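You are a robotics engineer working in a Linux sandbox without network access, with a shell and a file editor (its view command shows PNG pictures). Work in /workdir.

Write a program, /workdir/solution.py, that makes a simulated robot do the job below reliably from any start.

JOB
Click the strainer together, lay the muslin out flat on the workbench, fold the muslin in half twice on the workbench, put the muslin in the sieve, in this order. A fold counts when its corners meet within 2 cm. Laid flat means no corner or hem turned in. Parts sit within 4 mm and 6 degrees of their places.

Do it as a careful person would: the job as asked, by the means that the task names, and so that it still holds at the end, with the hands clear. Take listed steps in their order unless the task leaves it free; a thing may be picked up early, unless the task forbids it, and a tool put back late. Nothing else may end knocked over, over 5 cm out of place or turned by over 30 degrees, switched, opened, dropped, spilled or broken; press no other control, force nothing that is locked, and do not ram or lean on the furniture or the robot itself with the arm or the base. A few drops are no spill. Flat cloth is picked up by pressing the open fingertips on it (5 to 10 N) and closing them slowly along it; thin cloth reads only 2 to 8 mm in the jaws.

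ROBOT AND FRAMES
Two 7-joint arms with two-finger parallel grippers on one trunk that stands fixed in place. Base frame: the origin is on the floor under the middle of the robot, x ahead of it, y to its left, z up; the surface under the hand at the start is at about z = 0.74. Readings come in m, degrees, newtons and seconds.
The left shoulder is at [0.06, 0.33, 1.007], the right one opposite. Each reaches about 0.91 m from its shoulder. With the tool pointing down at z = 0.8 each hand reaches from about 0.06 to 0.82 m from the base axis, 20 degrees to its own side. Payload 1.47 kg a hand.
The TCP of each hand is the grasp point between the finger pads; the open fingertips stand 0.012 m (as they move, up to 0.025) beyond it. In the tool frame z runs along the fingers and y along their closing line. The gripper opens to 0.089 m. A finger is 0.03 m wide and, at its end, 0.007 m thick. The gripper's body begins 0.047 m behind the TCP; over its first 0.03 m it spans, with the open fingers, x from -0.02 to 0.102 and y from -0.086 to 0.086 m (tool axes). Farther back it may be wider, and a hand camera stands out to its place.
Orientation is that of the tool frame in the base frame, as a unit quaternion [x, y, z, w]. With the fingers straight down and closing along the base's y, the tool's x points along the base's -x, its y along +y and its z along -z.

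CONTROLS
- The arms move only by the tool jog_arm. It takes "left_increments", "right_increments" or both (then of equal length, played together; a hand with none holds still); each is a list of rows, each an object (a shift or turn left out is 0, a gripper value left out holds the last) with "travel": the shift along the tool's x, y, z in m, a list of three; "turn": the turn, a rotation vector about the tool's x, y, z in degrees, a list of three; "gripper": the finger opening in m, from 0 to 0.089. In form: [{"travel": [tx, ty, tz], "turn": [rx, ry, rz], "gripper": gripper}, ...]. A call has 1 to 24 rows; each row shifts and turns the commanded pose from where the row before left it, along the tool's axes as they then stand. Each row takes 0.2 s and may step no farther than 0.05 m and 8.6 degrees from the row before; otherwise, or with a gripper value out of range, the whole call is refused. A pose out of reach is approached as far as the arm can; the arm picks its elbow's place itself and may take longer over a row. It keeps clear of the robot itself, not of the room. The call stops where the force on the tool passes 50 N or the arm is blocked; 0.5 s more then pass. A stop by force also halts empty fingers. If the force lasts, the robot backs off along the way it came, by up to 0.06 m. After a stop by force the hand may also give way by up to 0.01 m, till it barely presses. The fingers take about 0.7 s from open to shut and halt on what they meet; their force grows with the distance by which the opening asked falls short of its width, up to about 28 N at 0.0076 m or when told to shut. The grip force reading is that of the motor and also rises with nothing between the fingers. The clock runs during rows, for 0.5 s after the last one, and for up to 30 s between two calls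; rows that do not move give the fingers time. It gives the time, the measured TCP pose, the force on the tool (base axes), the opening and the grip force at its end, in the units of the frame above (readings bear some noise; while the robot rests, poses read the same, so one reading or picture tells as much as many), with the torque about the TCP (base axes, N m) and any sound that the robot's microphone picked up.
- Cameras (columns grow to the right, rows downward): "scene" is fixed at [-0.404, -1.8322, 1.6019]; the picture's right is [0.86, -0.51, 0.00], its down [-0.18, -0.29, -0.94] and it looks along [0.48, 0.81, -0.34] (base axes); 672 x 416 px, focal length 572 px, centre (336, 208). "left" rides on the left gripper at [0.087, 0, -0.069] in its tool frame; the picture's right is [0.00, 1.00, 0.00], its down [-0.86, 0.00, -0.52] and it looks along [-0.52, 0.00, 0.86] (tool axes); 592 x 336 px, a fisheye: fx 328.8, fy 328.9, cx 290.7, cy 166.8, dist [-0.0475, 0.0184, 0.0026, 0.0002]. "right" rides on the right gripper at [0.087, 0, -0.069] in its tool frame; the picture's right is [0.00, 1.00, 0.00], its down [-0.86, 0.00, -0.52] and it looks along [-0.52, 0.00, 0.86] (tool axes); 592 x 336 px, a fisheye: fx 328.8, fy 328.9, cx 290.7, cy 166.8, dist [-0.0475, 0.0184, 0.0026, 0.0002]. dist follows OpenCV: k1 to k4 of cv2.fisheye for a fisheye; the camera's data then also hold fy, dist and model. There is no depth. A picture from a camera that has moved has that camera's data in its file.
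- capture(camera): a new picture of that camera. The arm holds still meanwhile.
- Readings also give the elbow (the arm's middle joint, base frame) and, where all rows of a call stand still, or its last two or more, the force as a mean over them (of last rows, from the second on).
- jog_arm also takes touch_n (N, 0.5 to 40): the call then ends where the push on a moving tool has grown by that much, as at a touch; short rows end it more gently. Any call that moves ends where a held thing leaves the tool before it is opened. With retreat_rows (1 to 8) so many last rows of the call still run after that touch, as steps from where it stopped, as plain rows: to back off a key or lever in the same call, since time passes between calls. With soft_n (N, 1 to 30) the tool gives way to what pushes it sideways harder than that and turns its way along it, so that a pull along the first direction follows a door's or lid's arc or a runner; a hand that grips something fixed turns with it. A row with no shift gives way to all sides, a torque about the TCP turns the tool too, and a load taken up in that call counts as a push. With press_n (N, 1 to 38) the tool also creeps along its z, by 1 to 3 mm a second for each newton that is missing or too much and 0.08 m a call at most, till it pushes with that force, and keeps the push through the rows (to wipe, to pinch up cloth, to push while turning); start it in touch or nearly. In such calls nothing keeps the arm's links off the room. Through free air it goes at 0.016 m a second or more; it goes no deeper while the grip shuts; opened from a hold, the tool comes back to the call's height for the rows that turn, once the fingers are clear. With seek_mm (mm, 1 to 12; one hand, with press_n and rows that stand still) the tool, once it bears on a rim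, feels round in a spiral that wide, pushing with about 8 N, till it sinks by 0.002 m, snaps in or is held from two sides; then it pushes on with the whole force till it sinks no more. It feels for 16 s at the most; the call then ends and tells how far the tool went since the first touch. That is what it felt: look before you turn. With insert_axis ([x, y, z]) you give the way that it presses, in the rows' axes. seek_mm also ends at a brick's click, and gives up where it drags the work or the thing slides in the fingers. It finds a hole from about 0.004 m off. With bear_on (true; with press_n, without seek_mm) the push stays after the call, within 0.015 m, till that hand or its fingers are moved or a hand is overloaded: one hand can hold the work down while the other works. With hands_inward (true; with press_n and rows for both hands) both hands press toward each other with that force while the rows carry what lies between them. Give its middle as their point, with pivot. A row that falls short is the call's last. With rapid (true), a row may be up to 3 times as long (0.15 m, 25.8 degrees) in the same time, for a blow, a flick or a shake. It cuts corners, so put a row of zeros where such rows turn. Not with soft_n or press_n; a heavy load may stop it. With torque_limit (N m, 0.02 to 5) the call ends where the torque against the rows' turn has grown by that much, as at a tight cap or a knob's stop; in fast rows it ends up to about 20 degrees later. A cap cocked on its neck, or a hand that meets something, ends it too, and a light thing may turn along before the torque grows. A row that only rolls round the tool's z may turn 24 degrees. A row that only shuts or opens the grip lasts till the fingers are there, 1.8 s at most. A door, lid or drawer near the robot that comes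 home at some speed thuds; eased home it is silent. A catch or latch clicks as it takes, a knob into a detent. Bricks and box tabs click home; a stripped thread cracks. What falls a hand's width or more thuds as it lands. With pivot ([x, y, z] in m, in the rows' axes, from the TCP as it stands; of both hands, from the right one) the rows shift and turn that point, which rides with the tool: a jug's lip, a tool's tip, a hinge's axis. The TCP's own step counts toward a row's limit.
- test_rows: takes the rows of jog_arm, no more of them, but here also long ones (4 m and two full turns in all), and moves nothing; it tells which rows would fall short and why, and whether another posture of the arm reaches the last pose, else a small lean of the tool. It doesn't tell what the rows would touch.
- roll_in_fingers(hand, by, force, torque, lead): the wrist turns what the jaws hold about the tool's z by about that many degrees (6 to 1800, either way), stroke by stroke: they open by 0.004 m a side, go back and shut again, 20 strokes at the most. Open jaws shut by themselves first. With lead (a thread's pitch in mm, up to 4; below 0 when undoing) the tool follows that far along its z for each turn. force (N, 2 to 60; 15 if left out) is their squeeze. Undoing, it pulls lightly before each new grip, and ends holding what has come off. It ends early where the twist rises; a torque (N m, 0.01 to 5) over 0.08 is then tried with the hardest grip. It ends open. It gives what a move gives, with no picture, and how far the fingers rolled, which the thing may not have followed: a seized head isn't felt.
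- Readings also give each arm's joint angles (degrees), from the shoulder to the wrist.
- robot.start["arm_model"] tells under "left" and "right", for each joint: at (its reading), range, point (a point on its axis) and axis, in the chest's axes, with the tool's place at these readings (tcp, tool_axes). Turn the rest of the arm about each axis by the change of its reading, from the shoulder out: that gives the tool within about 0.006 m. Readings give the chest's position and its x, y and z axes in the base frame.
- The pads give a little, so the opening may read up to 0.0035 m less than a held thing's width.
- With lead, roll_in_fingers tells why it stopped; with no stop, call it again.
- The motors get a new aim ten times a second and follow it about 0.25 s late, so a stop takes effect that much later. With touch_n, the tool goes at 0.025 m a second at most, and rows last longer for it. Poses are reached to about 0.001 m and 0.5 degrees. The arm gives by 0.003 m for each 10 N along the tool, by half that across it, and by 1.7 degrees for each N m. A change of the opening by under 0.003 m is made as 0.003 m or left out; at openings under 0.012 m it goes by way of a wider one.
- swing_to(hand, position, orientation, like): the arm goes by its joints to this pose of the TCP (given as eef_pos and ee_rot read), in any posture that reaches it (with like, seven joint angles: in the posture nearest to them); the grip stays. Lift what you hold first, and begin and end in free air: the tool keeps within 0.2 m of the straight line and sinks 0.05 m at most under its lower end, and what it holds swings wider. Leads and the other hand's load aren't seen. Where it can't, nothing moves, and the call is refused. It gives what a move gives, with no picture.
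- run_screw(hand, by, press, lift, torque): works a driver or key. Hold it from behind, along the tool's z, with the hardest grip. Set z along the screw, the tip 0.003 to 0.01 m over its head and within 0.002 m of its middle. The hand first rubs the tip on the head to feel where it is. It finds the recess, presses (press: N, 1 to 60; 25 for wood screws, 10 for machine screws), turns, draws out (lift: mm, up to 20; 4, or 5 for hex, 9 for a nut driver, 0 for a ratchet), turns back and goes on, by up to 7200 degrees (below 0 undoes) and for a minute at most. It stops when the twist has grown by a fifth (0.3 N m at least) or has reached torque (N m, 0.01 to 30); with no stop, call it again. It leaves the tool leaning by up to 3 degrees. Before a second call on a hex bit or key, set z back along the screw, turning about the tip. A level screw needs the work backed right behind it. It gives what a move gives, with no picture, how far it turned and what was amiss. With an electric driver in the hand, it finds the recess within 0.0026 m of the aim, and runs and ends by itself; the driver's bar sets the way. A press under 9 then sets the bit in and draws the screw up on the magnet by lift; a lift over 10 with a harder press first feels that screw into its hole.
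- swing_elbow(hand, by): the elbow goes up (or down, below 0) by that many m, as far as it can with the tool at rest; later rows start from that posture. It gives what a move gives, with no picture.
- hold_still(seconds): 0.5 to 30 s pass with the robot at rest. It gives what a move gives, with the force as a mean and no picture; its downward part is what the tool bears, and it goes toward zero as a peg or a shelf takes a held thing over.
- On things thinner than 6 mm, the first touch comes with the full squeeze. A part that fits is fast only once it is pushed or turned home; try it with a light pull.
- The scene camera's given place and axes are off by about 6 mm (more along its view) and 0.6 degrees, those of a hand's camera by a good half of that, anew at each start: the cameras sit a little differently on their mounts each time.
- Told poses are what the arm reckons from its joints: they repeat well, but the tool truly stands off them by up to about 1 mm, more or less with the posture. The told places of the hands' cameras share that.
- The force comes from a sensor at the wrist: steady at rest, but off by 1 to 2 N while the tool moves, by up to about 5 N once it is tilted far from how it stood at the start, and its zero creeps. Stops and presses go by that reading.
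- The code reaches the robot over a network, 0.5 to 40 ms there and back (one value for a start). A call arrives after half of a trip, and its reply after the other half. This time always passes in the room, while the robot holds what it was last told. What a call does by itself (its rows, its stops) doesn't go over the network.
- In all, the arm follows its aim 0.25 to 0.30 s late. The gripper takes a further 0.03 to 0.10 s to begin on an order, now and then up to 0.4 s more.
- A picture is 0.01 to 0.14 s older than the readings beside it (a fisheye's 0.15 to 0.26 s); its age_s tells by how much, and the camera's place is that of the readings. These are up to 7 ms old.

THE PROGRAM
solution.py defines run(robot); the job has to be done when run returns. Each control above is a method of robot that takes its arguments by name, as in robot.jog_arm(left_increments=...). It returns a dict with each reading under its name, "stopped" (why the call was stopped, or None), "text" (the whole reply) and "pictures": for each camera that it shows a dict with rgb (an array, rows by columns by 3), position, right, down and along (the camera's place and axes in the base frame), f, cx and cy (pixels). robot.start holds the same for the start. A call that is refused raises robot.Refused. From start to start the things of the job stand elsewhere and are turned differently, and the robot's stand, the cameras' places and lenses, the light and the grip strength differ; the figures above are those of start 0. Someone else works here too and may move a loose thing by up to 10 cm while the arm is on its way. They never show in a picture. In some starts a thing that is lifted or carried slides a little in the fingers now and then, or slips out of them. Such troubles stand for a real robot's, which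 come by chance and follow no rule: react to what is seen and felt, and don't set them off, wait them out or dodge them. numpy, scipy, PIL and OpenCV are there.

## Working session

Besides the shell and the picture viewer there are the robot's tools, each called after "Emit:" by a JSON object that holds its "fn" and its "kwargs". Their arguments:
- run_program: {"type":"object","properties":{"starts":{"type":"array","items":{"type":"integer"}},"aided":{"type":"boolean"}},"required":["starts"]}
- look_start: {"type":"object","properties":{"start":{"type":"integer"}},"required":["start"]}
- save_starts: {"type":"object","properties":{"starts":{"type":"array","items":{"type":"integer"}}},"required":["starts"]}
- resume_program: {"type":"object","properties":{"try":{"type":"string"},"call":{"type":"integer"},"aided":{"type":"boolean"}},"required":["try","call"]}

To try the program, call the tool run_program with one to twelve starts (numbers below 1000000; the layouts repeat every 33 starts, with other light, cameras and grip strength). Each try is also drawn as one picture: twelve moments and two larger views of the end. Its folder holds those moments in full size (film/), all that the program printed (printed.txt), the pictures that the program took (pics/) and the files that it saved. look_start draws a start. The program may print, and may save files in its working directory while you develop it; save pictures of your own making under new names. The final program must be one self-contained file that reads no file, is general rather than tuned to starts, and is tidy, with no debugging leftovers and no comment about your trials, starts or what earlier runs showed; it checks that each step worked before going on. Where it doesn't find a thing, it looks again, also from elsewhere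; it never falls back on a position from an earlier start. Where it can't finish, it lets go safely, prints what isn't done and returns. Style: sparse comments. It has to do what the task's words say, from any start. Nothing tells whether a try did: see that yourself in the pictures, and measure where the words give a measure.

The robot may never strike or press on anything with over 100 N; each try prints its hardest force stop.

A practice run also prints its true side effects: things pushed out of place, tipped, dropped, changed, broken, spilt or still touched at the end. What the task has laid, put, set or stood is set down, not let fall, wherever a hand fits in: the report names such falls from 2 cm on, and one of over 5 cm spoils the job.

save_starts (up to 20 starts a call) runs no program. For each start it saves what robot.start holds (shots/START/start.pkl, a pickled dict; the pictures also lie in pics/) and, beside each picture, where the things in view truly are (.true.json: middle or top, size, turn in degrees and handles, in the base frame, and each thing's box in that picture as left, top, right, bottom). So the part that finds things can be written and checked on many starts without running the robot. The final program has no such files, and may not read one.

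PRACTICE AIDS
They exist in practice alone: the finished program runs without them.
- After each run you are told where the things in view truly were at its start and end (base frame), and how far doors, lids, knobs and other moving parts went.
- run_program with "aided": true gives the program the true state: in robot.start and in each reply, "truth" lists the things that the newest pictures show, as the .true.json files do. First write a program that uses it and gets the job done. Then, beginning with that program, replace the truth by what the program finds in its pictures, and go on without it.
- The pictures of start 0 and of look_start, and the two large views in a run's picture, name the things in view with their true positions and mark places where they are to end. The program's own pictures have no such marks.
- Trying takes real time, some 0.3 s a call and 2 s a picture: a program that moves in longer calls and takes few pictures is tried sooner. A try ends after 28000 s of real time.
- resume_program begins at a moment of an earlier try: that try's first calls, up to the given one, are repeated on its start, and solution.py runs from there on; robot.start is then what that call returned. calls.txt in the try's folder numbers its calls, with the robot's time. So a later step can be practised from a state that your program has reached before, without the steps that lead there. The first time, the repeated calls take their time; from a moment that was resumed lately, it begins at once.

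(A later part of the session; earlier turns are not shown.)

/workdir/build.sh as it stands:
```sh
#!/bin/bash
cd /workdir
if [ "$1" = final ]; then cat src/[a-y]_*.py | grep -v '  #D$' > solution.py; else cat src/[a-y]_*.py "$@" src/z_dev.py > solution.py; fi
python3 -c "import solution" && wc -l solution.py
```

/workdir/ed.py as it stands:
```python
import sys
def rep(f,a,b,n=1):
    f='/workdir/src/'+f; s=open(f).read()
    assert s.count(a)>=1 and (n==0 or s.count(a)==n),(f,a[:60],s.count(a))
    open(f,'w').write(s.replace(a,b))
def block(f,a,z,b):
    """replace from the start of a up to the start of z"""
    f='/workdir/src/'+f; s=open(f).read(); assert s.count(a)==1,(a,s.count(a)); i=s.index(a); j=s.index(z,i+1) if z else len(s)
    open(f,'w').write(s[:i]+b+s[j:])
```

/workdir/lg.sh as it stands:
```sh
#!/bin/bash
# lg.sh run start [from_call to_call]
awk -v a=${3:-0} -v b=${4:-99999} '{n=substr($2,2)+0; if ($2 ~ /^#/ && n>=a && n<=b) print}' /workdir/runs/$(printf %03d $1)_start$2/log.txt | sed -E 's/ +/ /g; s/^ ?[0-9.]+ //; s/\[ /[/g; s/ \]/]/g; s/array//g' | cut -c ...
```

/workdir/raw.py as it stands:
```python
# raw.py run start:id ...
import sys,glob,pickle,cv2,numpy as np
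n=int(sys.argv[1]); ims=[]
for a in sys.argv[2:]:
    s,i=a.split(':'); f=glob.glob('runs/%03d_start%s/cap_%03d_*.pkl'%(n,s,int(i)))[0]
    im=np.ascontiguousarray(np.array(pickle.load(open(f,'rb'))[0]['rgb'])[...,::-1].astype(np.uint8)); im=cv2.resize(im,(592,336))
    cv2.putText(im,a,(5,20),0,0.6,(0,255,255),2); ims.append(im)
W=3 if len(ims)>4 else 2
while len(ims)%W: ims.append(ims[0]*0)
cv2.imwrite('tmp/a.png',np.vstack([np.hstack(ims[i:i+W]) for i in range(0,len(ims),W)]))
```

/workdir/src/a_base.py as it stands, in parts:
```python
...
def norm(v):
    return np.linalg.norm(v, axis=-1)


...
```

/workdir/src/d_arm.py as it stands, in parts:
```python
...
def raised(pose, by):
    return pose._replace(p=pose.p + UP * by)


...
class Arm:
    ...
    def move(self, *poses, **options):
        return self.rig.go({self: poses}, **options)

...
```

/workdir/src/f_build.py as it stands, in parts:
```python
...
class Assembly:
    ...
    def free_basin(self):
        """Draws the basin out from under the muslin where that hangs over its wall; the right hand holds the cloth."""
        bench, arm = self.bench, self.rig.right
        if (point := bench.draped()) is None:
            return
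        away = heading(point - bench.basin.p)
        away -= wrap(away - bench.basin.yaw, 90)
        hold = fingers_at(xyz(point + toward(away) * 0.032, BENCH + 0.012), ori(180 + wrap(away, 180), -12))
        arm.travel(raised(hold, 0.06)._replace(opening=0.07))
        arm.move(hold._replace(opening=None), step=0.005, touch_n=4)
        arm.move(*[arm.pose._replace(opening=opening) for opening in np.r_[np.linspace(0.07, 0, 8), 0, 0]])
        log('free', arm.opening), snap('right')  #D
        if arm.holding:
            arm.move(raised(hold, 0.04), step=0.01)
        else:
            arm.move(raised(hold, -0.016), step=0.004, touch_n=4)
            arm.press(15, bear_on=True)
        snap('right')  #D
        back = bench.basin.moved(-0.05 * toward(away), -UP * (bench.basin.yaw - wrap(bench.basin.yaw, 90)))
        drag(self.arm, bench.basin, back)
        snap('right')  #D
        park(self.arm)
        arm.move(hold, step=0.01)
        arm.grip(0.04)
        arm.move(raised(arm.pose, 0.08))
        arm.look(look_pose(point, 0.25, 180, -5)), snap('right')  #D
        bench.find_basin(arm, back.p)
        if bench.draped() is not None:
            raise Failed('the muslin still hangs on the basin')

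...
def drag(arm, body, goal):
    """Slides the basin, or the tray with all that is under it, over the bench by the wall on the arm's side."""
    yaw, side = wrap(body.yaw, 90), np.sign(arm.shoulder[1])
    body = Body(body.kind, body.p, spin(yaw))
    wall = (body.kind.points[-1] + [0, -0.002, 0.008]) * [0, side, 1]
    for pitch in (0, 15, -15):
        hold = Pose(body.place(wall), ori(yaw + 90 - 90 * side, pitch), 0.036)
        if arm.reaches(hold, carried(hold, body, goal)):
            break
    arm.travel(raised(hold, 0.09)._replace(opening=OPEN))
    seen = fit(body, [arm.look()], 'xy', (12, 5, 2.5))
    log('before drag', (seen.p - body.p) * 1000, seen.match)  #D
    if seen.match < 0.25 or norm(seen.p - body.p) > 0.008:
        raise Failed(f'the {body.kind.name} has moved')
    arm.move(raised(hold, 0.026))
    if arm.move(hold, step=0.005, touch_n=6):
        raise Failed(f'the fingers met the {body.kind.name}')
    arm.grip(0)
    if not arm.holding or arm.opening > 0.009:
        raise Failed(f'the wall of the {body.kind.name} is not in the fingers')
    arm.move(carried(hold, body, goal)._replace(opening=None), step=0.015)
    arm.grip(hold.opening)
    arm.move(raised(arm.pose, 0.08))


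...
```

Emit:
{"fn": "run_program", "kwargs": {"starts": [168,184,3,19], "aided": true}}

```text
start 168: the program ran to its end; ended at 99 s after 65 calls; force stops 0; side effects: none; picture: runs/082_start168/film.png
truly, at the start (base frame, m): catch basin middle [0.479, -0.273, 0.758], turned -87.0 degrees; mesh tray middle [0.651, 0.402, 0.773], turned 78.0 degrees; drain plug middle [0.355, 0.357, 0.757], turned -61.0 degrees; stand leg middle [0.456, 0.464, 0.79], turned 0.0 degrees; stand leg middle [0.359, 0.22, 0.781], turned 165.0 degrees; stand leg middle [0.51, 0.236, 0.79], turned 153.0 degrees; stand leg middle [0.356, 0.44, 0.751], turned -93.0 degrees; muslin middle [0.71, -0.287, 0.761], its own corners [[0.803, -0.225, 0.741], [0.767, -0.337, 0.741], [0.716, -0.436, 0.758], [0.587, -0.213, 0.766]], 34% lying open; workbench top [0.73, 0.3, 0.74], turned -90.0 degrees; sieve top [0.651, 0.402, 0.767], turned 78.0 degrees; strainer board middle [0.576, 0.352, 0.751], turned -94.0 degrees
truly, at the end (base frame, m): catch basin middle [0.467, 0.0, 0.758], turned -90.0 degrees; mesh tray middle [0.651, 0.402, 0.773], turned 78.0 degrees; drain plug middle [0.355, 0.357, 0.757], turned -61.0 degrees; stand leg middle [0.456, 0.464, 0.79], turned 0.0 degrees; stand leg middle [0.359, 0.22, 0.781], turned 165.0 degrees; stand leg middle [0.51, 0.236, 0.79], turned 153.0 degrees; stand leg middle [0.356, 0.44, 0.751], turned -93.0 degrees; muslin middle [0.703, -0.282, 0.758], its own corners [[0.804, -0.223, 0.741], [0.767, -0.337, 0.741], [0.689, -0.437, 0.767], [0.555, -0.193, 0.758]], 37% lying open; workbench top [0.73, 0.3, 0.74], turned -90.0 degrees; sieve top [0.651, 0.402, 0.767], turned 78.0 degrees; strainer board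 middle [0.576, 0.352, 0.751], turned -94.0 degrees

start 184: the program ran to its end; ended at 60 s after 25 calls; force stops 0; side effects: strain cloth is still touched; picture: runs/082_start184/film.png
truly, at the start (base frame, m): catch basin middle [0.48, -0.321, 0.758], turned -89.0 degrees; mesh tray middle [0.645, 0.272, 0.773], turned -98.0 degrees; drain plug middle [0.361, 0.417, 0.757], turned -50.0 degrees; stand leg middle [0.444, 0.417, 0.79], turned -126.0 degrees; stand leg middle [0.453, 0.331, 0.79], turned 116.0 degrees; stand leg middle [0.442, 0.167, 0.781], turned -161.0 degrees; stand leg middle [0.4, 0.255, 0.79], turned -88.0 degrees; muslin middle [0.711, -0.337, 0.761], its own corners [[0.803, -0.274, 0.741], [0.767, -0.387, 0.741], [0.716, -0.485, 0.761], [0.59, -0.268, 0.756]], 33% lying open; workbench top [0.73, 0.25, 0.74], turned -90.0 degrees; sieve top [0.645, 0.272, 0.767], turned -98.0 degrees; strainer board middle [0.562, 0.322, 0.751], turned -93.0 degrees
truly, at the end (base frame, m): catch basin middle [0.48, -0.321, 0.758], turned -89.0 degrees; mesh tray middle [0.645, 0.272, 0.773], turned -98.0 degrees; stand leg middle [0.442, 0.167, 0.781], turned -161.0 degrees; stand leg middle [0.4, 0.255, 0.79], turned -88.0 degrees; muslin middle [0.708, -0.335, 0.76], its own corners [[0.803, -0.274, 0.741], [0.767, -0.387, 0.741], [0.67, -0.482, 0.769], [0.589, -0.281, 0.754]], 29% lying open; workbench top [0.73, 0.25, 0.74], turned -90.0 degrees; sieve top [0.645, 0.272, 0.767], turned -98.0 degrees; strainer leaflet middle [0.899, -0.042, 0.873], turned -90.0 degrees
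EXC Failed('the basin has moved')

start 3: the program ran to its end; ended at 97 s after 65 calls; force stops 0; side effects: none; picture: runs/082_start3/film.png
truly, at the start (base frame, m): catch basin middle [0.479, -0.273, 0.758], turned -87.0 degrees; mesh tray middle [0.652, 0.402, 0.773], turned 78.0 degrees; drain plug middle [0.355, 0.357, 0.757], turned -61.0 degrees; stand leg middle [0.457, 0.464, 0.79], turned 0.0 degrees; stand leg middle [0.359, 0.22, 0.781], turned 165.0 degrees; stand leg middle [0.51, 0.236, 0.79], turned 153.0 degrees; stand leg middle [0.357, 0.439, 0.751], turned -93.0 degrees; muslin middle [0.71, -0.287, 0.761], its own corners [[0.803, -0.225, 0.741], [0.767, -0.337, 0.741], [0.716, -0.437, 0.758], [0.587, -0.214, 0.766]], 34% lying open; workbench top [0.73, 0.3, 0.74], turned -90.0 degrees; sieve top [0.652, 0.402, 0.767], turned 78.0 degrees; strainer board middle [0.576, 0.352, 0.751], turned -94.0 degrees
truly, at the end (base frame, m): catch basin middle [0.464, 0.001, 0.758], turned -89.0 degrees; mesh tray middle [0.652, 0.402, 0.773], turned 78.0 degrees; drain plug middle [0.355, 0.357, 0.757], turned -61.0 degrees; stand leg middle [0.457, 0.464, 0.79], turned 0.0 degrees; stand leg middle [0.359, 0.22, 0.781], turned 165.0 degrees; stand leg middle [0.51, 0.236, 0.79], turned 153.0 degrees; stand leg middle [0.357, 0.439, 0.751], turned -93.0 degrees; muslin middle [0.695, -0.265, 0.755], its own corners [[0.808, -0.228, 0.741], [0.81, -0.322, 0.741], [0.676, -0.438, 0.763], [0.551, -0.156, 0.741]], 43% lying open; workbench top [0.73, 0.3, 0.74], turned -90.0 degrees; sieve top [0.652, 0.402, 0.767], turned 78.0 degrees; strainer board middle [0.576, 0.352, 0.751], turned -94.0 degrees

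start 19: the program ran to its end; ended at 92 s after 53 calls; force stops 0; side effects: none; picture: runs/082_start19/film.png
truly, at the start (base frame, m): catch basin middle [0.48, -0.321, 0.758], turned -89.0 degrees; mesh tray middle [0.645, 0.272, 0.773], turned -98.0 degrees; drain plug middle [0.361, 0.417, 0.757], turned -50.0 degrees; stand leg middle [0.444, 0.417, 0.79], turned -126.0 degrees; stand leg middle [0.453, 0.331, 0.79], turned 116.0 degrees; stand leg middle [0.442, 0.167, 0.781], turned -161.0 degrees; stand leg middle [0.4, 0.255, 0.79], turned -88.0 degrees; muslin middle [0.711, -0.337, 0.761], its own corners [[0.803, -0.274, 0.741], [0.767, -0.387, 0.741], [0.716, -0.485, 0.761], [0.59, -0.268, 0.756]], 33% lying open; workbench top [0.73, 0.25, 0.74], turned -90.0 degrees; sieve top [0.645, 0.272, 0.767], turned -98.0 degrees; strainer board middle [0.562, 0.322, 0.751], turned -93.0 degrees
truly, at the end (base frame, m): catch basin middle [0.47, -0.312, 0.758], turned -79.0 degrees; mesh tray middle [0.645, 0.272, 0.773], turned -98.0 degrees; drain plug middle [0.361, 0.417, 0.757], turned -50.0 degrees; stand leg middle [0.444, 0.417, 0.79], turned -126.0 degrees; stand leg middle [0.453, 0.331, 0.79], turned 116.0 degrees; stand leg middle [0.442, 0.167, 0.781], turned -161.0 degrees; stand leg middle [0.4, 0.255, 0.79], turned -88.0 degrees; muslin middle [0.707, -0.338, 0.76], its own corners [[0.803, -0.274, 0.741], [0.767, -0.387, 0.741], [0.683, -0.496, 0.741], [0.576, -0.262, 0.746]], 33% lying open; sieve top [0.645, 0.272, 0.767], turned -98.0 degrees; strainer board middle [0.562, 0.322, 0.751], turned -93.0 degrees
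EXC Failed('the muslin still hangs on the basin')
```

```bash
cd /workdir; a=""; for s in 168 3 19; do a="$a $(./lg.sh 82 $s | awk -v s=$s '/CLOTH snap/{print s ":" substr($1,2)}' | head -4 | tail -3)"; done; python3 raw.py 82 $a 184:19 184:21 184:25; for s in 168 3 184; do ./lg.sh 82 $s | grep -E 'free|before drag|!!'| cut -c1-150; done;  ./lg.sh 82 19 18 36 | cut -c1-130
```

```text
#17 free 0.002
#24 before drag [4.2885 -0.6428 0.] 0.9767441860465116
#55 before drag [-0.6437 0.7809 0.] 0.8625
#17 free 0.0007
#24 before drag [7.4481 0.01 0.] 0.9310344827586207
#55 before drag [1.8808 -0.3832 0.] 0.9146341463414634
#17 free 0.0024
#25 before drag [-8.1573 2.1191 0.] 0.7283950617283951
#18 CLOTH snap [[803, -274, 741], [767, -387, 741], [689, -488, 763], [590, -277, 754]] top 0.802 open 0.31 sides [119 129 233 213
#19 . r [0.6182 -0.3255 0.7711] [-3 40 4 92 -4 60 1] F [0.8, -0.2, 1.0] g 0.0023 4.9 {'touch_n': 4}
#20 . r [0.6191 -0.3252 0.7669] [-3 40 4 92 -4 60 1] F [-4.5, -0.4, 15.7] g 0.0023 5.3 {'press_n': 15}
#21 CLOTH snap [[803, -274, 741], [767, -387, 741], [690, -488, 762], [589, -277, 754]] top 0.802 open 0.31 sides [119 129 234 214
#22 . l [0.476 -0.1922 0.9345] [38 46 24 58 -18 79 -112] F [-0.2, -0.1, 0.1] g 0.0888 0.0 
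#23 . l [0.4781 -0.2141 0.8731] [40 53 24 56 -20 74 -117] F [0.4, 0.1, 0.3] g 0.0888 0.1 
#25 before drag [-0.0865 0.5346 0.] 0.9506172839506173
#26 . l [0.4786 -0.2139 0.8098] [39 56 24 61 -21 66 -117] F [0.3, 0.2, 0.5] g 0.0361 0.1 
#27 . l [0.4776 -0.214 0.7834] [40 58 23 62 -22 63 -116] F [0.2, 0.1, 0.4] g 0.0361 0.1 {'touch_n': 6}
#28 . l [0.4776 -0.2152 0.784] [40 59 23 62 -22 63 -116] F [-0.5, -0.2, 1.2] g 0.0039 26.1 
#29 . l [0.438 -0.211 0.7843] [40 52 23 74 -22 58 -109] F [10.9, -0.6, 0.5] g 0.0092 27.9 
#30 . l [0.4427 -0.2082 0.7843] [40 52 23 74 -22 58 -108] F [0.3, -0.1, 0.5] g 0.0361 0.1 
#30 !! ["left hand out of reach, approached as far as the arm can: row 1 (row 1: the arm can't take that pose from this posture; s
#31 . l [0.4289 -0.2147 0.8634] [40 45 25 72 -20 66 -108] F [0.3, -0.1, 0.3] g 0.0361 0.0 
#32 CLOTH snap [[803, -274, 741], [767, -387, 741], [673, -489, 762], [583, -279, 743]] top 0.802 open 0.31 sides [119 140 229 220
#33 . l [0.3637 0.3751 0.9943] [-7 -33 -1 142 -1 71 -22] F [0.0, -0.2, 0.5] g 0.0888 0.0 
#34 . l [0.3579 0.4279 1.0007] [-13 -32 -4 141 -2 72 -16] F [0.2, 0.3, 0.3] g 0.0888 0.1 
#35 . r [0.615 -0.3251 0.7672] [-3 40 4 92 -3 60 1] F [0.3, -0.3, 1.0] g 0.0021 4.9 
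#36 . r [0.6159 -0.3253 0.7677] [-3 40 4 92 -3 60 1] F [0.1, -0.2, 0.0] g 0.04 0.0 Traceback (most recent call last):
  File "/workdir/raw.py", line 5, in <module>
    s,i=a.split(':'); f=glob.glob('runs/%03d_start%s/cap_%03d_*.pkl'%(n,s,int(i)))[0]
                        ~~~~~~~~~~~~~~~~~~~~~~~~~~~~~~~~~~~~~~~~~~~~~~~~~~~~~~~~~~^^^
IndexError: list index out of range
```

View /workdir/tmp/a.png

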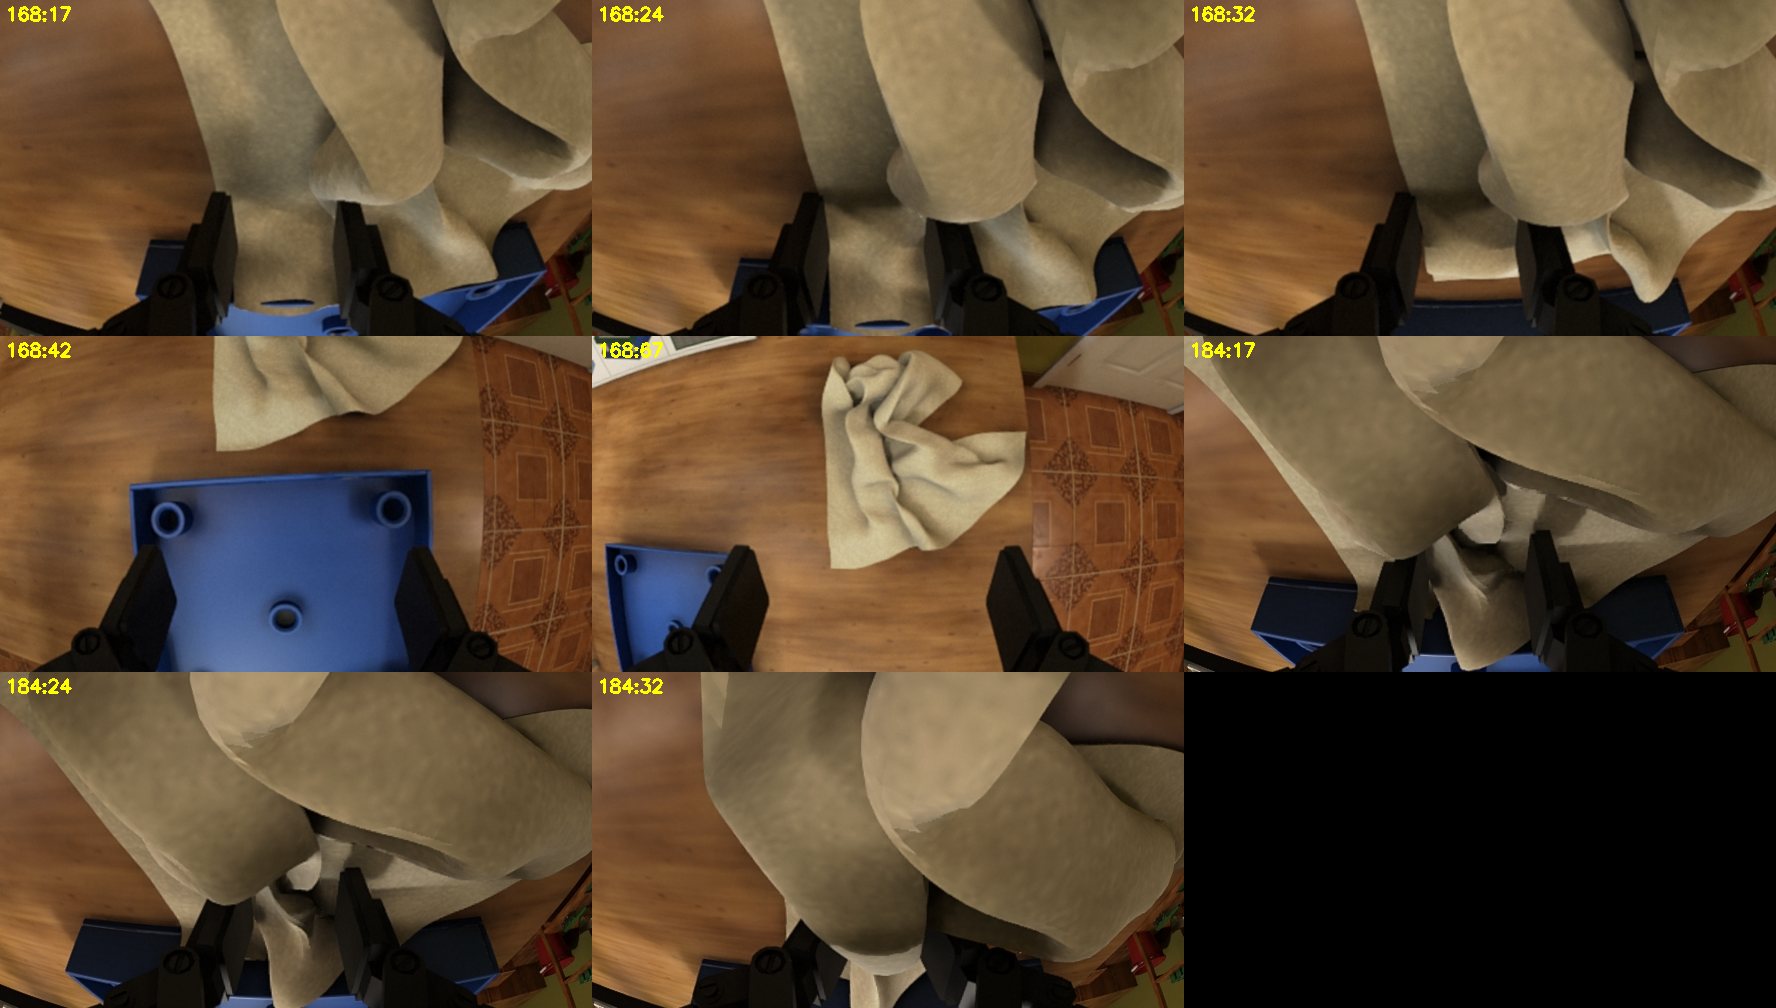

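```bash
cd /workdir && a=""; for s in 168 3; do a="$a $(./lg.sh 82 $s | awk -v s=$s '/CLOTH snap/{print s ":" substr($1,2)}' | tail -3)"; done; python3 raw.py 82 $a; for s in 168 3 184; do ./lg.sh 82 $s 16 28 | grep -v CLOTH | cut -c1-120; done
```

```text
#16 . r [0.6176 -0.2326 0.7757] [2 41 10 89 -6 62 11] F [0.1, 0.3, 1.2] g 0.07 0.2 {'touch_n': 4}
#17 . r [0.6171 -0.2331 0.7755] [2 41 10 90 -6 62 10] F [-0.1, -0.7, 1.6] g 0.002 16.3 
#17 free 0.002
#19 . r [0.6168 -0.2334 0.8151] [1 38 10 88 -5 67 10] F [-0.2, -0.1, -0.7] g 0.002 16.7 
#21 . l [0.4734 -0.1445 0.9366] [32 36 24 75 -14 72 -114] F [0.1, 0.2, 0.0] g 0.0888 0.2 
#22 . l [0.4757 -0.1654 0.875] [34 42 24 75 -17 66 -118] F [0.2, 0.2, -0.2] g 0.0888 0.0 
#24 before drag [4.2885 -0.6428 0.] 0.9767441860465116
#25 . l [0.4738 -0.165 0.8099] [34 46 23 79 -20 59 -117] F [-0.3, -0.2, -0.3] g 0.036 0.0 
#26 . l [0.4738 -0.1656 0.7841] [34 49 22 79 -20 56 -116] F [-0.3, 0.4, 0.4] g 0.036 0.0 {'touch_n': 6}
#27 . l [0.4741 -0.1655 0.7841] [34 49 22 79 -20 56 -116] F [0.2, 0.5, -0.1] g 0.004 26.2 
#28 . l [0.4244 -0.1682 0.7842] [37 43 22 89 -19 51 -112] F [0.6, -0.5, -0.3] g 0.004 26.1 
#16 . r [0.6161 -0.2327 0.7752] [3 41 8 90 -4 62 10] F [-0.1, 0.5, 1.2] g 0.07 0.3 {'touch_n': 4}
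#17 . r [0.6159 -0.2327 0.7752] [3 41 8 90 -5 61 10] F [0.3, 0.4, 0.0] g 0.0007 28.3 
#17 free 0.0007
#19 . r [0.6158 -0.2325 0.8154] [3 38 9 88 -4 67 9] F [0.2, 0.3, -0.3] g 0.0007 27.6 
#21 . l [0.4725 -0.1437 0.9371] [33 35 23 76 -13 72 -114] F [0.3, -0.1, 0.2] g 0.0887 0.0 
#22 . l [0.4744 -0.1637 0.8746] [34 42 23 76 -17 66 -118] F [0.2, -0.2, -0.5] g 0.0887 0.1 
#24 before drag [7.4481 0.01 0.] 0.9310344827586207
#25 . l [0.4728 -0.1641 0.8099] [34 46 22 79 -18 58 -117] F [0.1, 0.3, 0.1] g 0.036 0.0 
#26 . l [0.4732 -0.1642 0.7836] [35 48 22 80 -19 56 -116] F [0.0, 0.2, 0.4] g 0.036 0.0 {'touch_n': 6}
#27 . l [0.4731 -0.1639 0.7834] [35 48 22 81 -20 55 -116] F [-0.2, 0.4, -0.1] g 0.004 26.1 
#28 . l [0.4235 -0.1664 0.7846] [36 43 23 90 -20 51 -112] F [0.8, -0.3, 0.0] g 0.004 26.8 
#16 . r [0.6177 -0.326 0.775] [-5 40 6 92 -4 61 2] F [0.3, 0.2, 0.1] g 0.0701 0.1 {'touch_n': 4}
#17 . r [0.6176 -0.326 0.775] [-5 40 6 92 -4 61 2] F [0.4, 0.0, 0.1] g 0.0024 3.6 
#17 free 0.0024
#19 . r [0.6181 -0.3265 0.7733] [-5 40 6 92 -4 61 2] F [0.4, 0.0, 1.6] g 0.0024 3.5 {'touch_n': 4}
#20 . r [0.6211 -0.3265 0.7679] [-4 40 6 92 -5 60 2] F [0.6, -0.6, 13.0] g 0.0029 4.0 {'press_n': 15}
#22 . l [0.4756 -0.1904 0.9353] [38 46 24 59 -17 79 -112] F [0.1, -0.2, 0.0] g 0.0888 0.2 
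#23 . l [0.4792 -0.2132 0.8731] [40 53 24 56 -20 74 -118] F [0.2, -0.1, -0.2] g 0.0888 0.0 
#25 before drag [-8.1573 2.1191 0.] 0.7283950617283951
#25 Traceback (most recent call last):
#25 END wall 84 cpu 2
```

View /workdir/tmp/a.png

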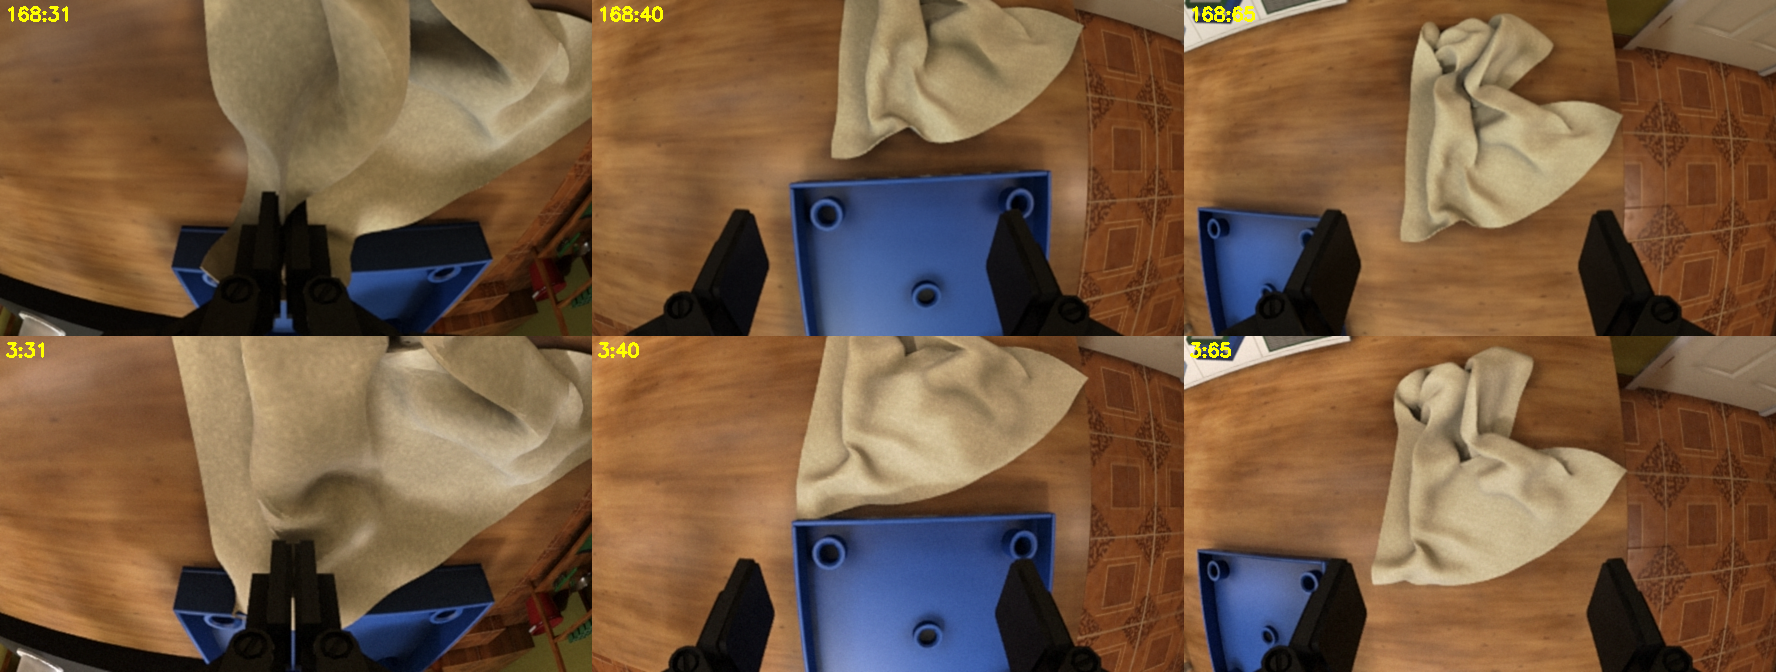

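```bash
cd /workdir && python3 - <<'E'
from ed import *
rep('f_build.py','''        if arm.holding:
            arm.move(raised(hold, 0.04), step=0.01)''','''        if arm.opening > 0.001:
            arm.move(raised(hold, 0.04), step=0.01)''')
rep('f_build.py','''    if seen.match < 0.25 or norm(seen.p - body.p) > 0.008:''','''    if seen.match < 0.25 or norm((seen.p - body.p) * [0.4, 1, 1]) > 0.008:''')
E
./build.sh
```

```text
1937 solution.py
```

Emit:
{"fn": "run_program", "kwargs": {"starts": [168,184,3,19,36,52], "aided": true}}

```text
start 168: the program ran to its end; ended at 585 s after 356 calls; force stops 0; side effects: none; picture: runs/083_start168/film.png
truly, at the start (base frame, m): catch basin middle [0.479, -0.273, 0.758], turned -87.0 degrees; mesh tray middle [0.651, 0.402, 0.773], turned 78.0 degrees; drain plug middle [0.355, 0.357, 0.757], turned -61.0 degrees; stand leg middle [0.456, 0.464, 0.79], turned 0.0 degrees; stand leg middle [0.359, 0.22, 0.781], turned 165.0 degrees; stand leg middle [0.51, 0.236, 0.79], turned 153.0 degrees; stand leg middle [0.356, 0.44, 0.751], turned -93.0 degrees; muslin middle [0.71, -0.287, 0.761], its own corners [[0.803, -0.225, 0.741], [0.767, -0.337, 0.741], [0.716, -0.436, 0.758], [0.587, -0.213, 0.766]], 34% lying open; workbench top [0.73, 0.3, 0.74], turned -90.0 degrees; sieve top [0.651, 0.402, 0.767], turned 78.0 degrees; strainer board middle [0.576, 0.352, 0.751], turned -94.0 degrees
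truly, at the end (base frame, m): catch basin middle [0.433, -0.359, 0.758], turned -90.0 degrees; mesh tray middle [0.433, -0.361, 0.84], turned 0.0 degrees; stand leg middle [0.351, -0.277, 0.787], turned -45.0 degrees; stand leg middle [0.515, -0.277, 0.787], turned 68.0 degrees; muslin middle [0.509, 0.032, 0.751], its own corners [[0.476, 0.153, 0.741], [0.624, 0.096, 0.742], [0.645, -0.123, 0.763], [0.399, -0.056, 0.748]], 46% lying open; workbench top [0.73, 0.3, 0.74], turned -90.0 degrees; sieve top [0.433, -0.361, 0.835], turned -90.0 degrees; strainer board middle [0.576, 0.352, 0.751], turned -94.0 degrees
EXC AssertionError()

start 184: the program ran to its end; ended at 578 s after 352 calls; force stops 0; side effects: none; picture: runs/083_start184/film.png
truly, at the start (base frame, m): catch basin middle [0.48, -0.321, 0.758], turned -89.0 degrees; mesh tray middle [0.645, 0.272, 0.773], turned -98.0 degrees; drain plug middle [0.361, 0.417, 0.757], turned -50.0 degrees; stand leg middle [0.444, 0.417, 0.79], turned -126.0 degrees; stand leg middle [0.453, 0.331, 0.79], turned 116.0 degrees; stand leg middle [0.442, 0.167, 0.781], turned -161.0 degrees; stand leg middle [0.4, 0.255, 0.79], turned -88.0 degrees; muslin middle [0.711, -0.337, 0.761], its own corners [[0.803, -0.274, 0.741], [0.767, -0.387, 0.741], [0.716, -0.485, 0.761], [0.59, -0.268, 0.756]], 33% lying open; workbench top [0.73, 0.25, 0.74], turned -90.0 degrees; sieve top [0.645, 0.272, 0.767], turned -98.0 degrees; strainer board middle [0.562, 0.322, 0.751], turned -93.0 degrees
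truly, at the end (base frame, m): catch basin middle [0.433, -0.384, 0.758], turned -90.0 degrees; mesh tray middle [0.433, -0.385, 0.84], turned -90.0 degrees; stand leg middle [0.516, -0.302, 0.787], turned -171.0 degrees; stand leg middle [0.352, -0.301, 0.787], turned 86.0 degrees; muslin middle [0.526, 0.004, 0.75], its own corners [[0.477, 0.155, 0.741], [0.622, 0.009, 0.741], [0.644, -0.17, 0.761], [0.468, -0.09, 0.741]], 41% lying open; workbench top [0.73, 0.25, 0.74], turned -90.0 degrees; sieve top [0.433, -0.385, 0.835], turned -90.0 degrees; strainer board middle [0.562, 0.322, 0.751], turned -93.0 degrees
EXC AssertionError()

start 3: the program ran to its end; ended at 907 s after 553 calls; force stops 0; side effects: none; picture: runs/083_start3/film.png
truly, at the start (base frame, m): catch basin middle [0.479, -0.273, 0.758], turned -87.0 degrees; mesh tray middle [0.652, 0.402, 0.773], turned 78.0 degrees; drain plug middle [0.355, 0.357, 0.757], turned -61.0 degrees; stand leg middle [0.457, 0.464, 0.79], turned 0.0 degrees; stand leg middle [0.359, 0.22, 0.781], turned 165.0 degrees; stand leg middle [0.51, 0.236, 0.79], turned 153.0 degrees; stand leg middle [0.357, 0.439, 0.751], turned -93.0 degrees; muslin middle [0.71, -0.287, 0.761], its own corners [[0.803, -0.225, 0.741], [0.767, -0.337, 0.741], [0.716, -0.437, 0.758], [0.587, -0.214, 0.766]], 34% lying open; workbench top [0.73, 0.3, 0.74], turned -90.0 degrees; sieve top [0.652, 0.402, 0.767], turned 78.0 degrees; strainer board middle [0.576, 0.352, 0.751], turned -94.0 degrees
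truly, at the end (base frame, m): catch basin middle [0.48, -0.323, 0.758], turned -90.0 degrees; mesh tray middle [0.481, -0.322, 0.84], turned 0.0 degrees; stand leg middle [0.398, -0.242, 0.787], turned 150.0 degrees; stand leg middle [0.562, -0.241, 0.787], turned 67.0 degrees; muslin middle [0.488, -0.325, 0.838], its own corners [[0.4, -0.262, 0.836], [0.41, -0.248, 0.835], [0.41, -0.247, 0.836], [0.405, -0.261, 0.836]], 27% lying open; workbench top [0.73, 0.3, 0.74], turned -90.0 degrees; sieve top [0.481, -0.322, 0.835], turned -90.0 degrees; strainer board middle [0.576, 0.352, 0.751], turned -94.0 degrees
trying again: no further part is seen within reach

start 19: the program ran to its end; ended at 955 s after 556 calls; force stops 0; side effects: none; picture: runs/083_start19/film.png
truly, at the start (base frame, m): catch basin middle [0.48, -0.321, 0.758], turned -89.0 degrees; mesh tray middle [0.645, 0.272, 0.773], turned -98.0 degrees; drain plug middle [0.361, 0.417, 0.757], turned -50.0 degrees; stand leg middle [0.444, 0.417, 0.79], turned -126.0 degrees; stand leg middle [0.453, 0.331, 0.79], turned 116.0 degrees; stand leg middle [0.442, 0.167, 0.781], turned -161.0 degrees; stand leg middle [0.4, 0.255, 0.79], turned -88.0 degrees; muslin middle [0.711, -0.337, 0.761], its own corners [[0.803, -0.274, 0.741], [0.767, -0.387, 0.741], [0.716, -0.485, 0.761], [0.59, -0.268, 0.756]], 33% lying open; workbench top [0.73, 0.25, 0.74], turned -90.0 degrees; sieve top [0.645, 0.272, 0.767], turned -98.0 degrees; strainer board middle [0.562, 0.322, 0.751], turned -93.0 degrees
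truly, at the end (base frame, m): catch basin middle [0.478, -0.374, 0.758], turned -89.0 degrees; mesh tray middle [0.479, -0.375, 0.84], turned -89.0 degrees; stand leg middle [0.559, -0.291, 0.787], turned -171.0 degrees; stand leg middle [0.395, -0.293, 0.787], turned 87.0 degrees; muslin middle [0.492, -0.372, 0.84], its own corners [[0.41, -0.301, 0.836], [0.414, -0.296, 0.835], [0.399, -0.308, 0.835], [0.417, -0.301, 0.837]], 26% lying open; workbench top [0.73, 0.25, 0.74], turned -90.0 degrees; sieve top [0.479, -0.375, 0.835], turned -89.0 degrees; strainer board middle [0.562, 0.322, 0.751], turned -93.0 degrees

start 36: the program ran to its end; ended at 1004 s after 691 calls; force stops 0; side effects: strain leg1 on the floor; picture: runs/083_start36/film.png
truly, at the start (base frame, m): catch basin middle [0.479, -0.273, 0.758], turned -87.0 degrees; mesh tray middle [0.651, 0.402, 0.773], turned 78.0 degrees; drain plug middle [0.355, 0.357, 0.757], turned -61.0 degrees; stand leg middle [0.456, 0.464, 0.79], turned 0.0 degrees; stand leg middle [0.359, 0.22, 0.781], turned 165.0 degrees; stand leg middle [0.51, 0.236, 0.79], turned 153.0 degrees; stand leg middle [0.356, 0.44, 0.751], turned -93.0 degrees; muslin middle [0.71, -0.287, 0.761], its own corners [[0.803, -0.225, 0.741], [0.767, -0.337, 0.741], [0.716, -0.436, 0.758], [0.587, -0.213, 0.766]], 34% lying open; workbench top [0.73, 0.3, 0.74], turned -90.0 degrees; sieve top [0.651, 0.402, 0.767], turned 78.0 degrees; strainer board middle [0.576, 0.352, 0.751], turned -94.0 degrees
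truly, at the end (base frame, m): catch basin middle [0.468, 0.031, 0.758], turned -90.0 degrees; mesh tray middle [0.651, 0.402, 0.773], turned 78.0 degrees; drain plug middle [0.469, 0.031, 0.763], turned -109.0 degrees; stand leg middle [0.55, -0.051, 0.787], turned -59.0 degrees; stand leg middle [0.386, -0.051, 0.787], turned 108.0 degrees; stand leg middle [0.387, 0.113, 0.787], turned 54.0 degrees; muslin middle [0.705, -0.281, 0.757], its own corners [[0.804, -0.223, 0.741], [0.767, -0.337, 0.741], [0.702, -0.437, 0.765], [0.563, -0.169, 0.742]], 40% lying open; workbench top [0.73, 0.3, 0.74], turned -90.0 degrees; sieve top [0.651, 0.402, 0.767], turned 78.0 degrees; strainer board middle [0.576, 0.352, 0.751], turned -94.0 degrees
trying again: no further part is seen within reach
trying again: no further part is seen within reach
trying again: no further part is seen within reach
trying again: no further part is seen within reach
trying again: no further part is seen within reach
not done: click the strainer together; lay the muslin flat, fold it twice and put it in the sieve (no further part is seen within reach)

start 52: the program ran to its end; ended at 791 s after 474 calls; force stops 0; side effects: none; picture: runs/083_start52/film.png
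truly, at the start (base frame, m): catch basin middle [0.48, -0.321, 0.758], turned -89.0 degrees; mesh tray middle [0.645, 0.272, 0.773], turned -98.0 degrees; drain plug middle [0.361, 0.417, 0.757], turned -50.0 degrees; stand leg middle [0.444, 0.417, 0.79], turned -126.0 degrees; stand leg middle [0.453, 0.331, 0.79], turned 116.0 degrees; stand leg middle [0.442, 0.167, 0.781], turned -161.0 degrees; stand leg middle [0.4, 0.255, 0.79], turned -88.0 degrees; muslin middle [0.711, -0.337, 0.761], its own corners [[0.803, -0.274, 0.741], [0.767, -0.387, 0.741], [0.716, -0.485, 0.761], [0.59, -0.268, 0.756]], 33% lying open; workbench top [0.73, 0.25, 0.74], turned -90.0 degrees; sieve top [0.645, 0.272, 0.767], turned -98.0 degrees; strainer board middle [0.562, 0.322, 0.751], turned -93.0 degrees
truly, at the end (base frame, m): catch basin middle [0.44, -0.337, 0.758], turned -71.0 degrees; mesh tray middle [0.439, -0.336, 0.84], turned -71.0 degrees; stand leg middle [0.336, -0.286, 0.787], turned -153.0 degrees; stand leg middle [0.544, -0.389, 0.787], turned 91.0 degrees; stand leg middle [0.491, -0.233, 0.787], turned -30.0 degrees; muslin middle [0.704, -0.336, 0.759], its own corners [[0.804, -0.273, 0.741], [0.767, -0.387, 0.741], [0.658, -0.483, 0.766], [0.57, -0.277, 0.744]], 32% lying open; workbench top [0.73, 0.25, 0.74], turned -90.0 degrees; sieve top [0.439, -0.336, 0.835], turned -71.0 degrees; strainer board middle [0.562, 0.322, 0.751], turned -93.0 degrees
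trying again: stopped in row 10 (left hand): the held thing left the tool; the commanded pose is now the measured one
trying again: the fingers did not come down on the muslin
EXC AssertionError()
```

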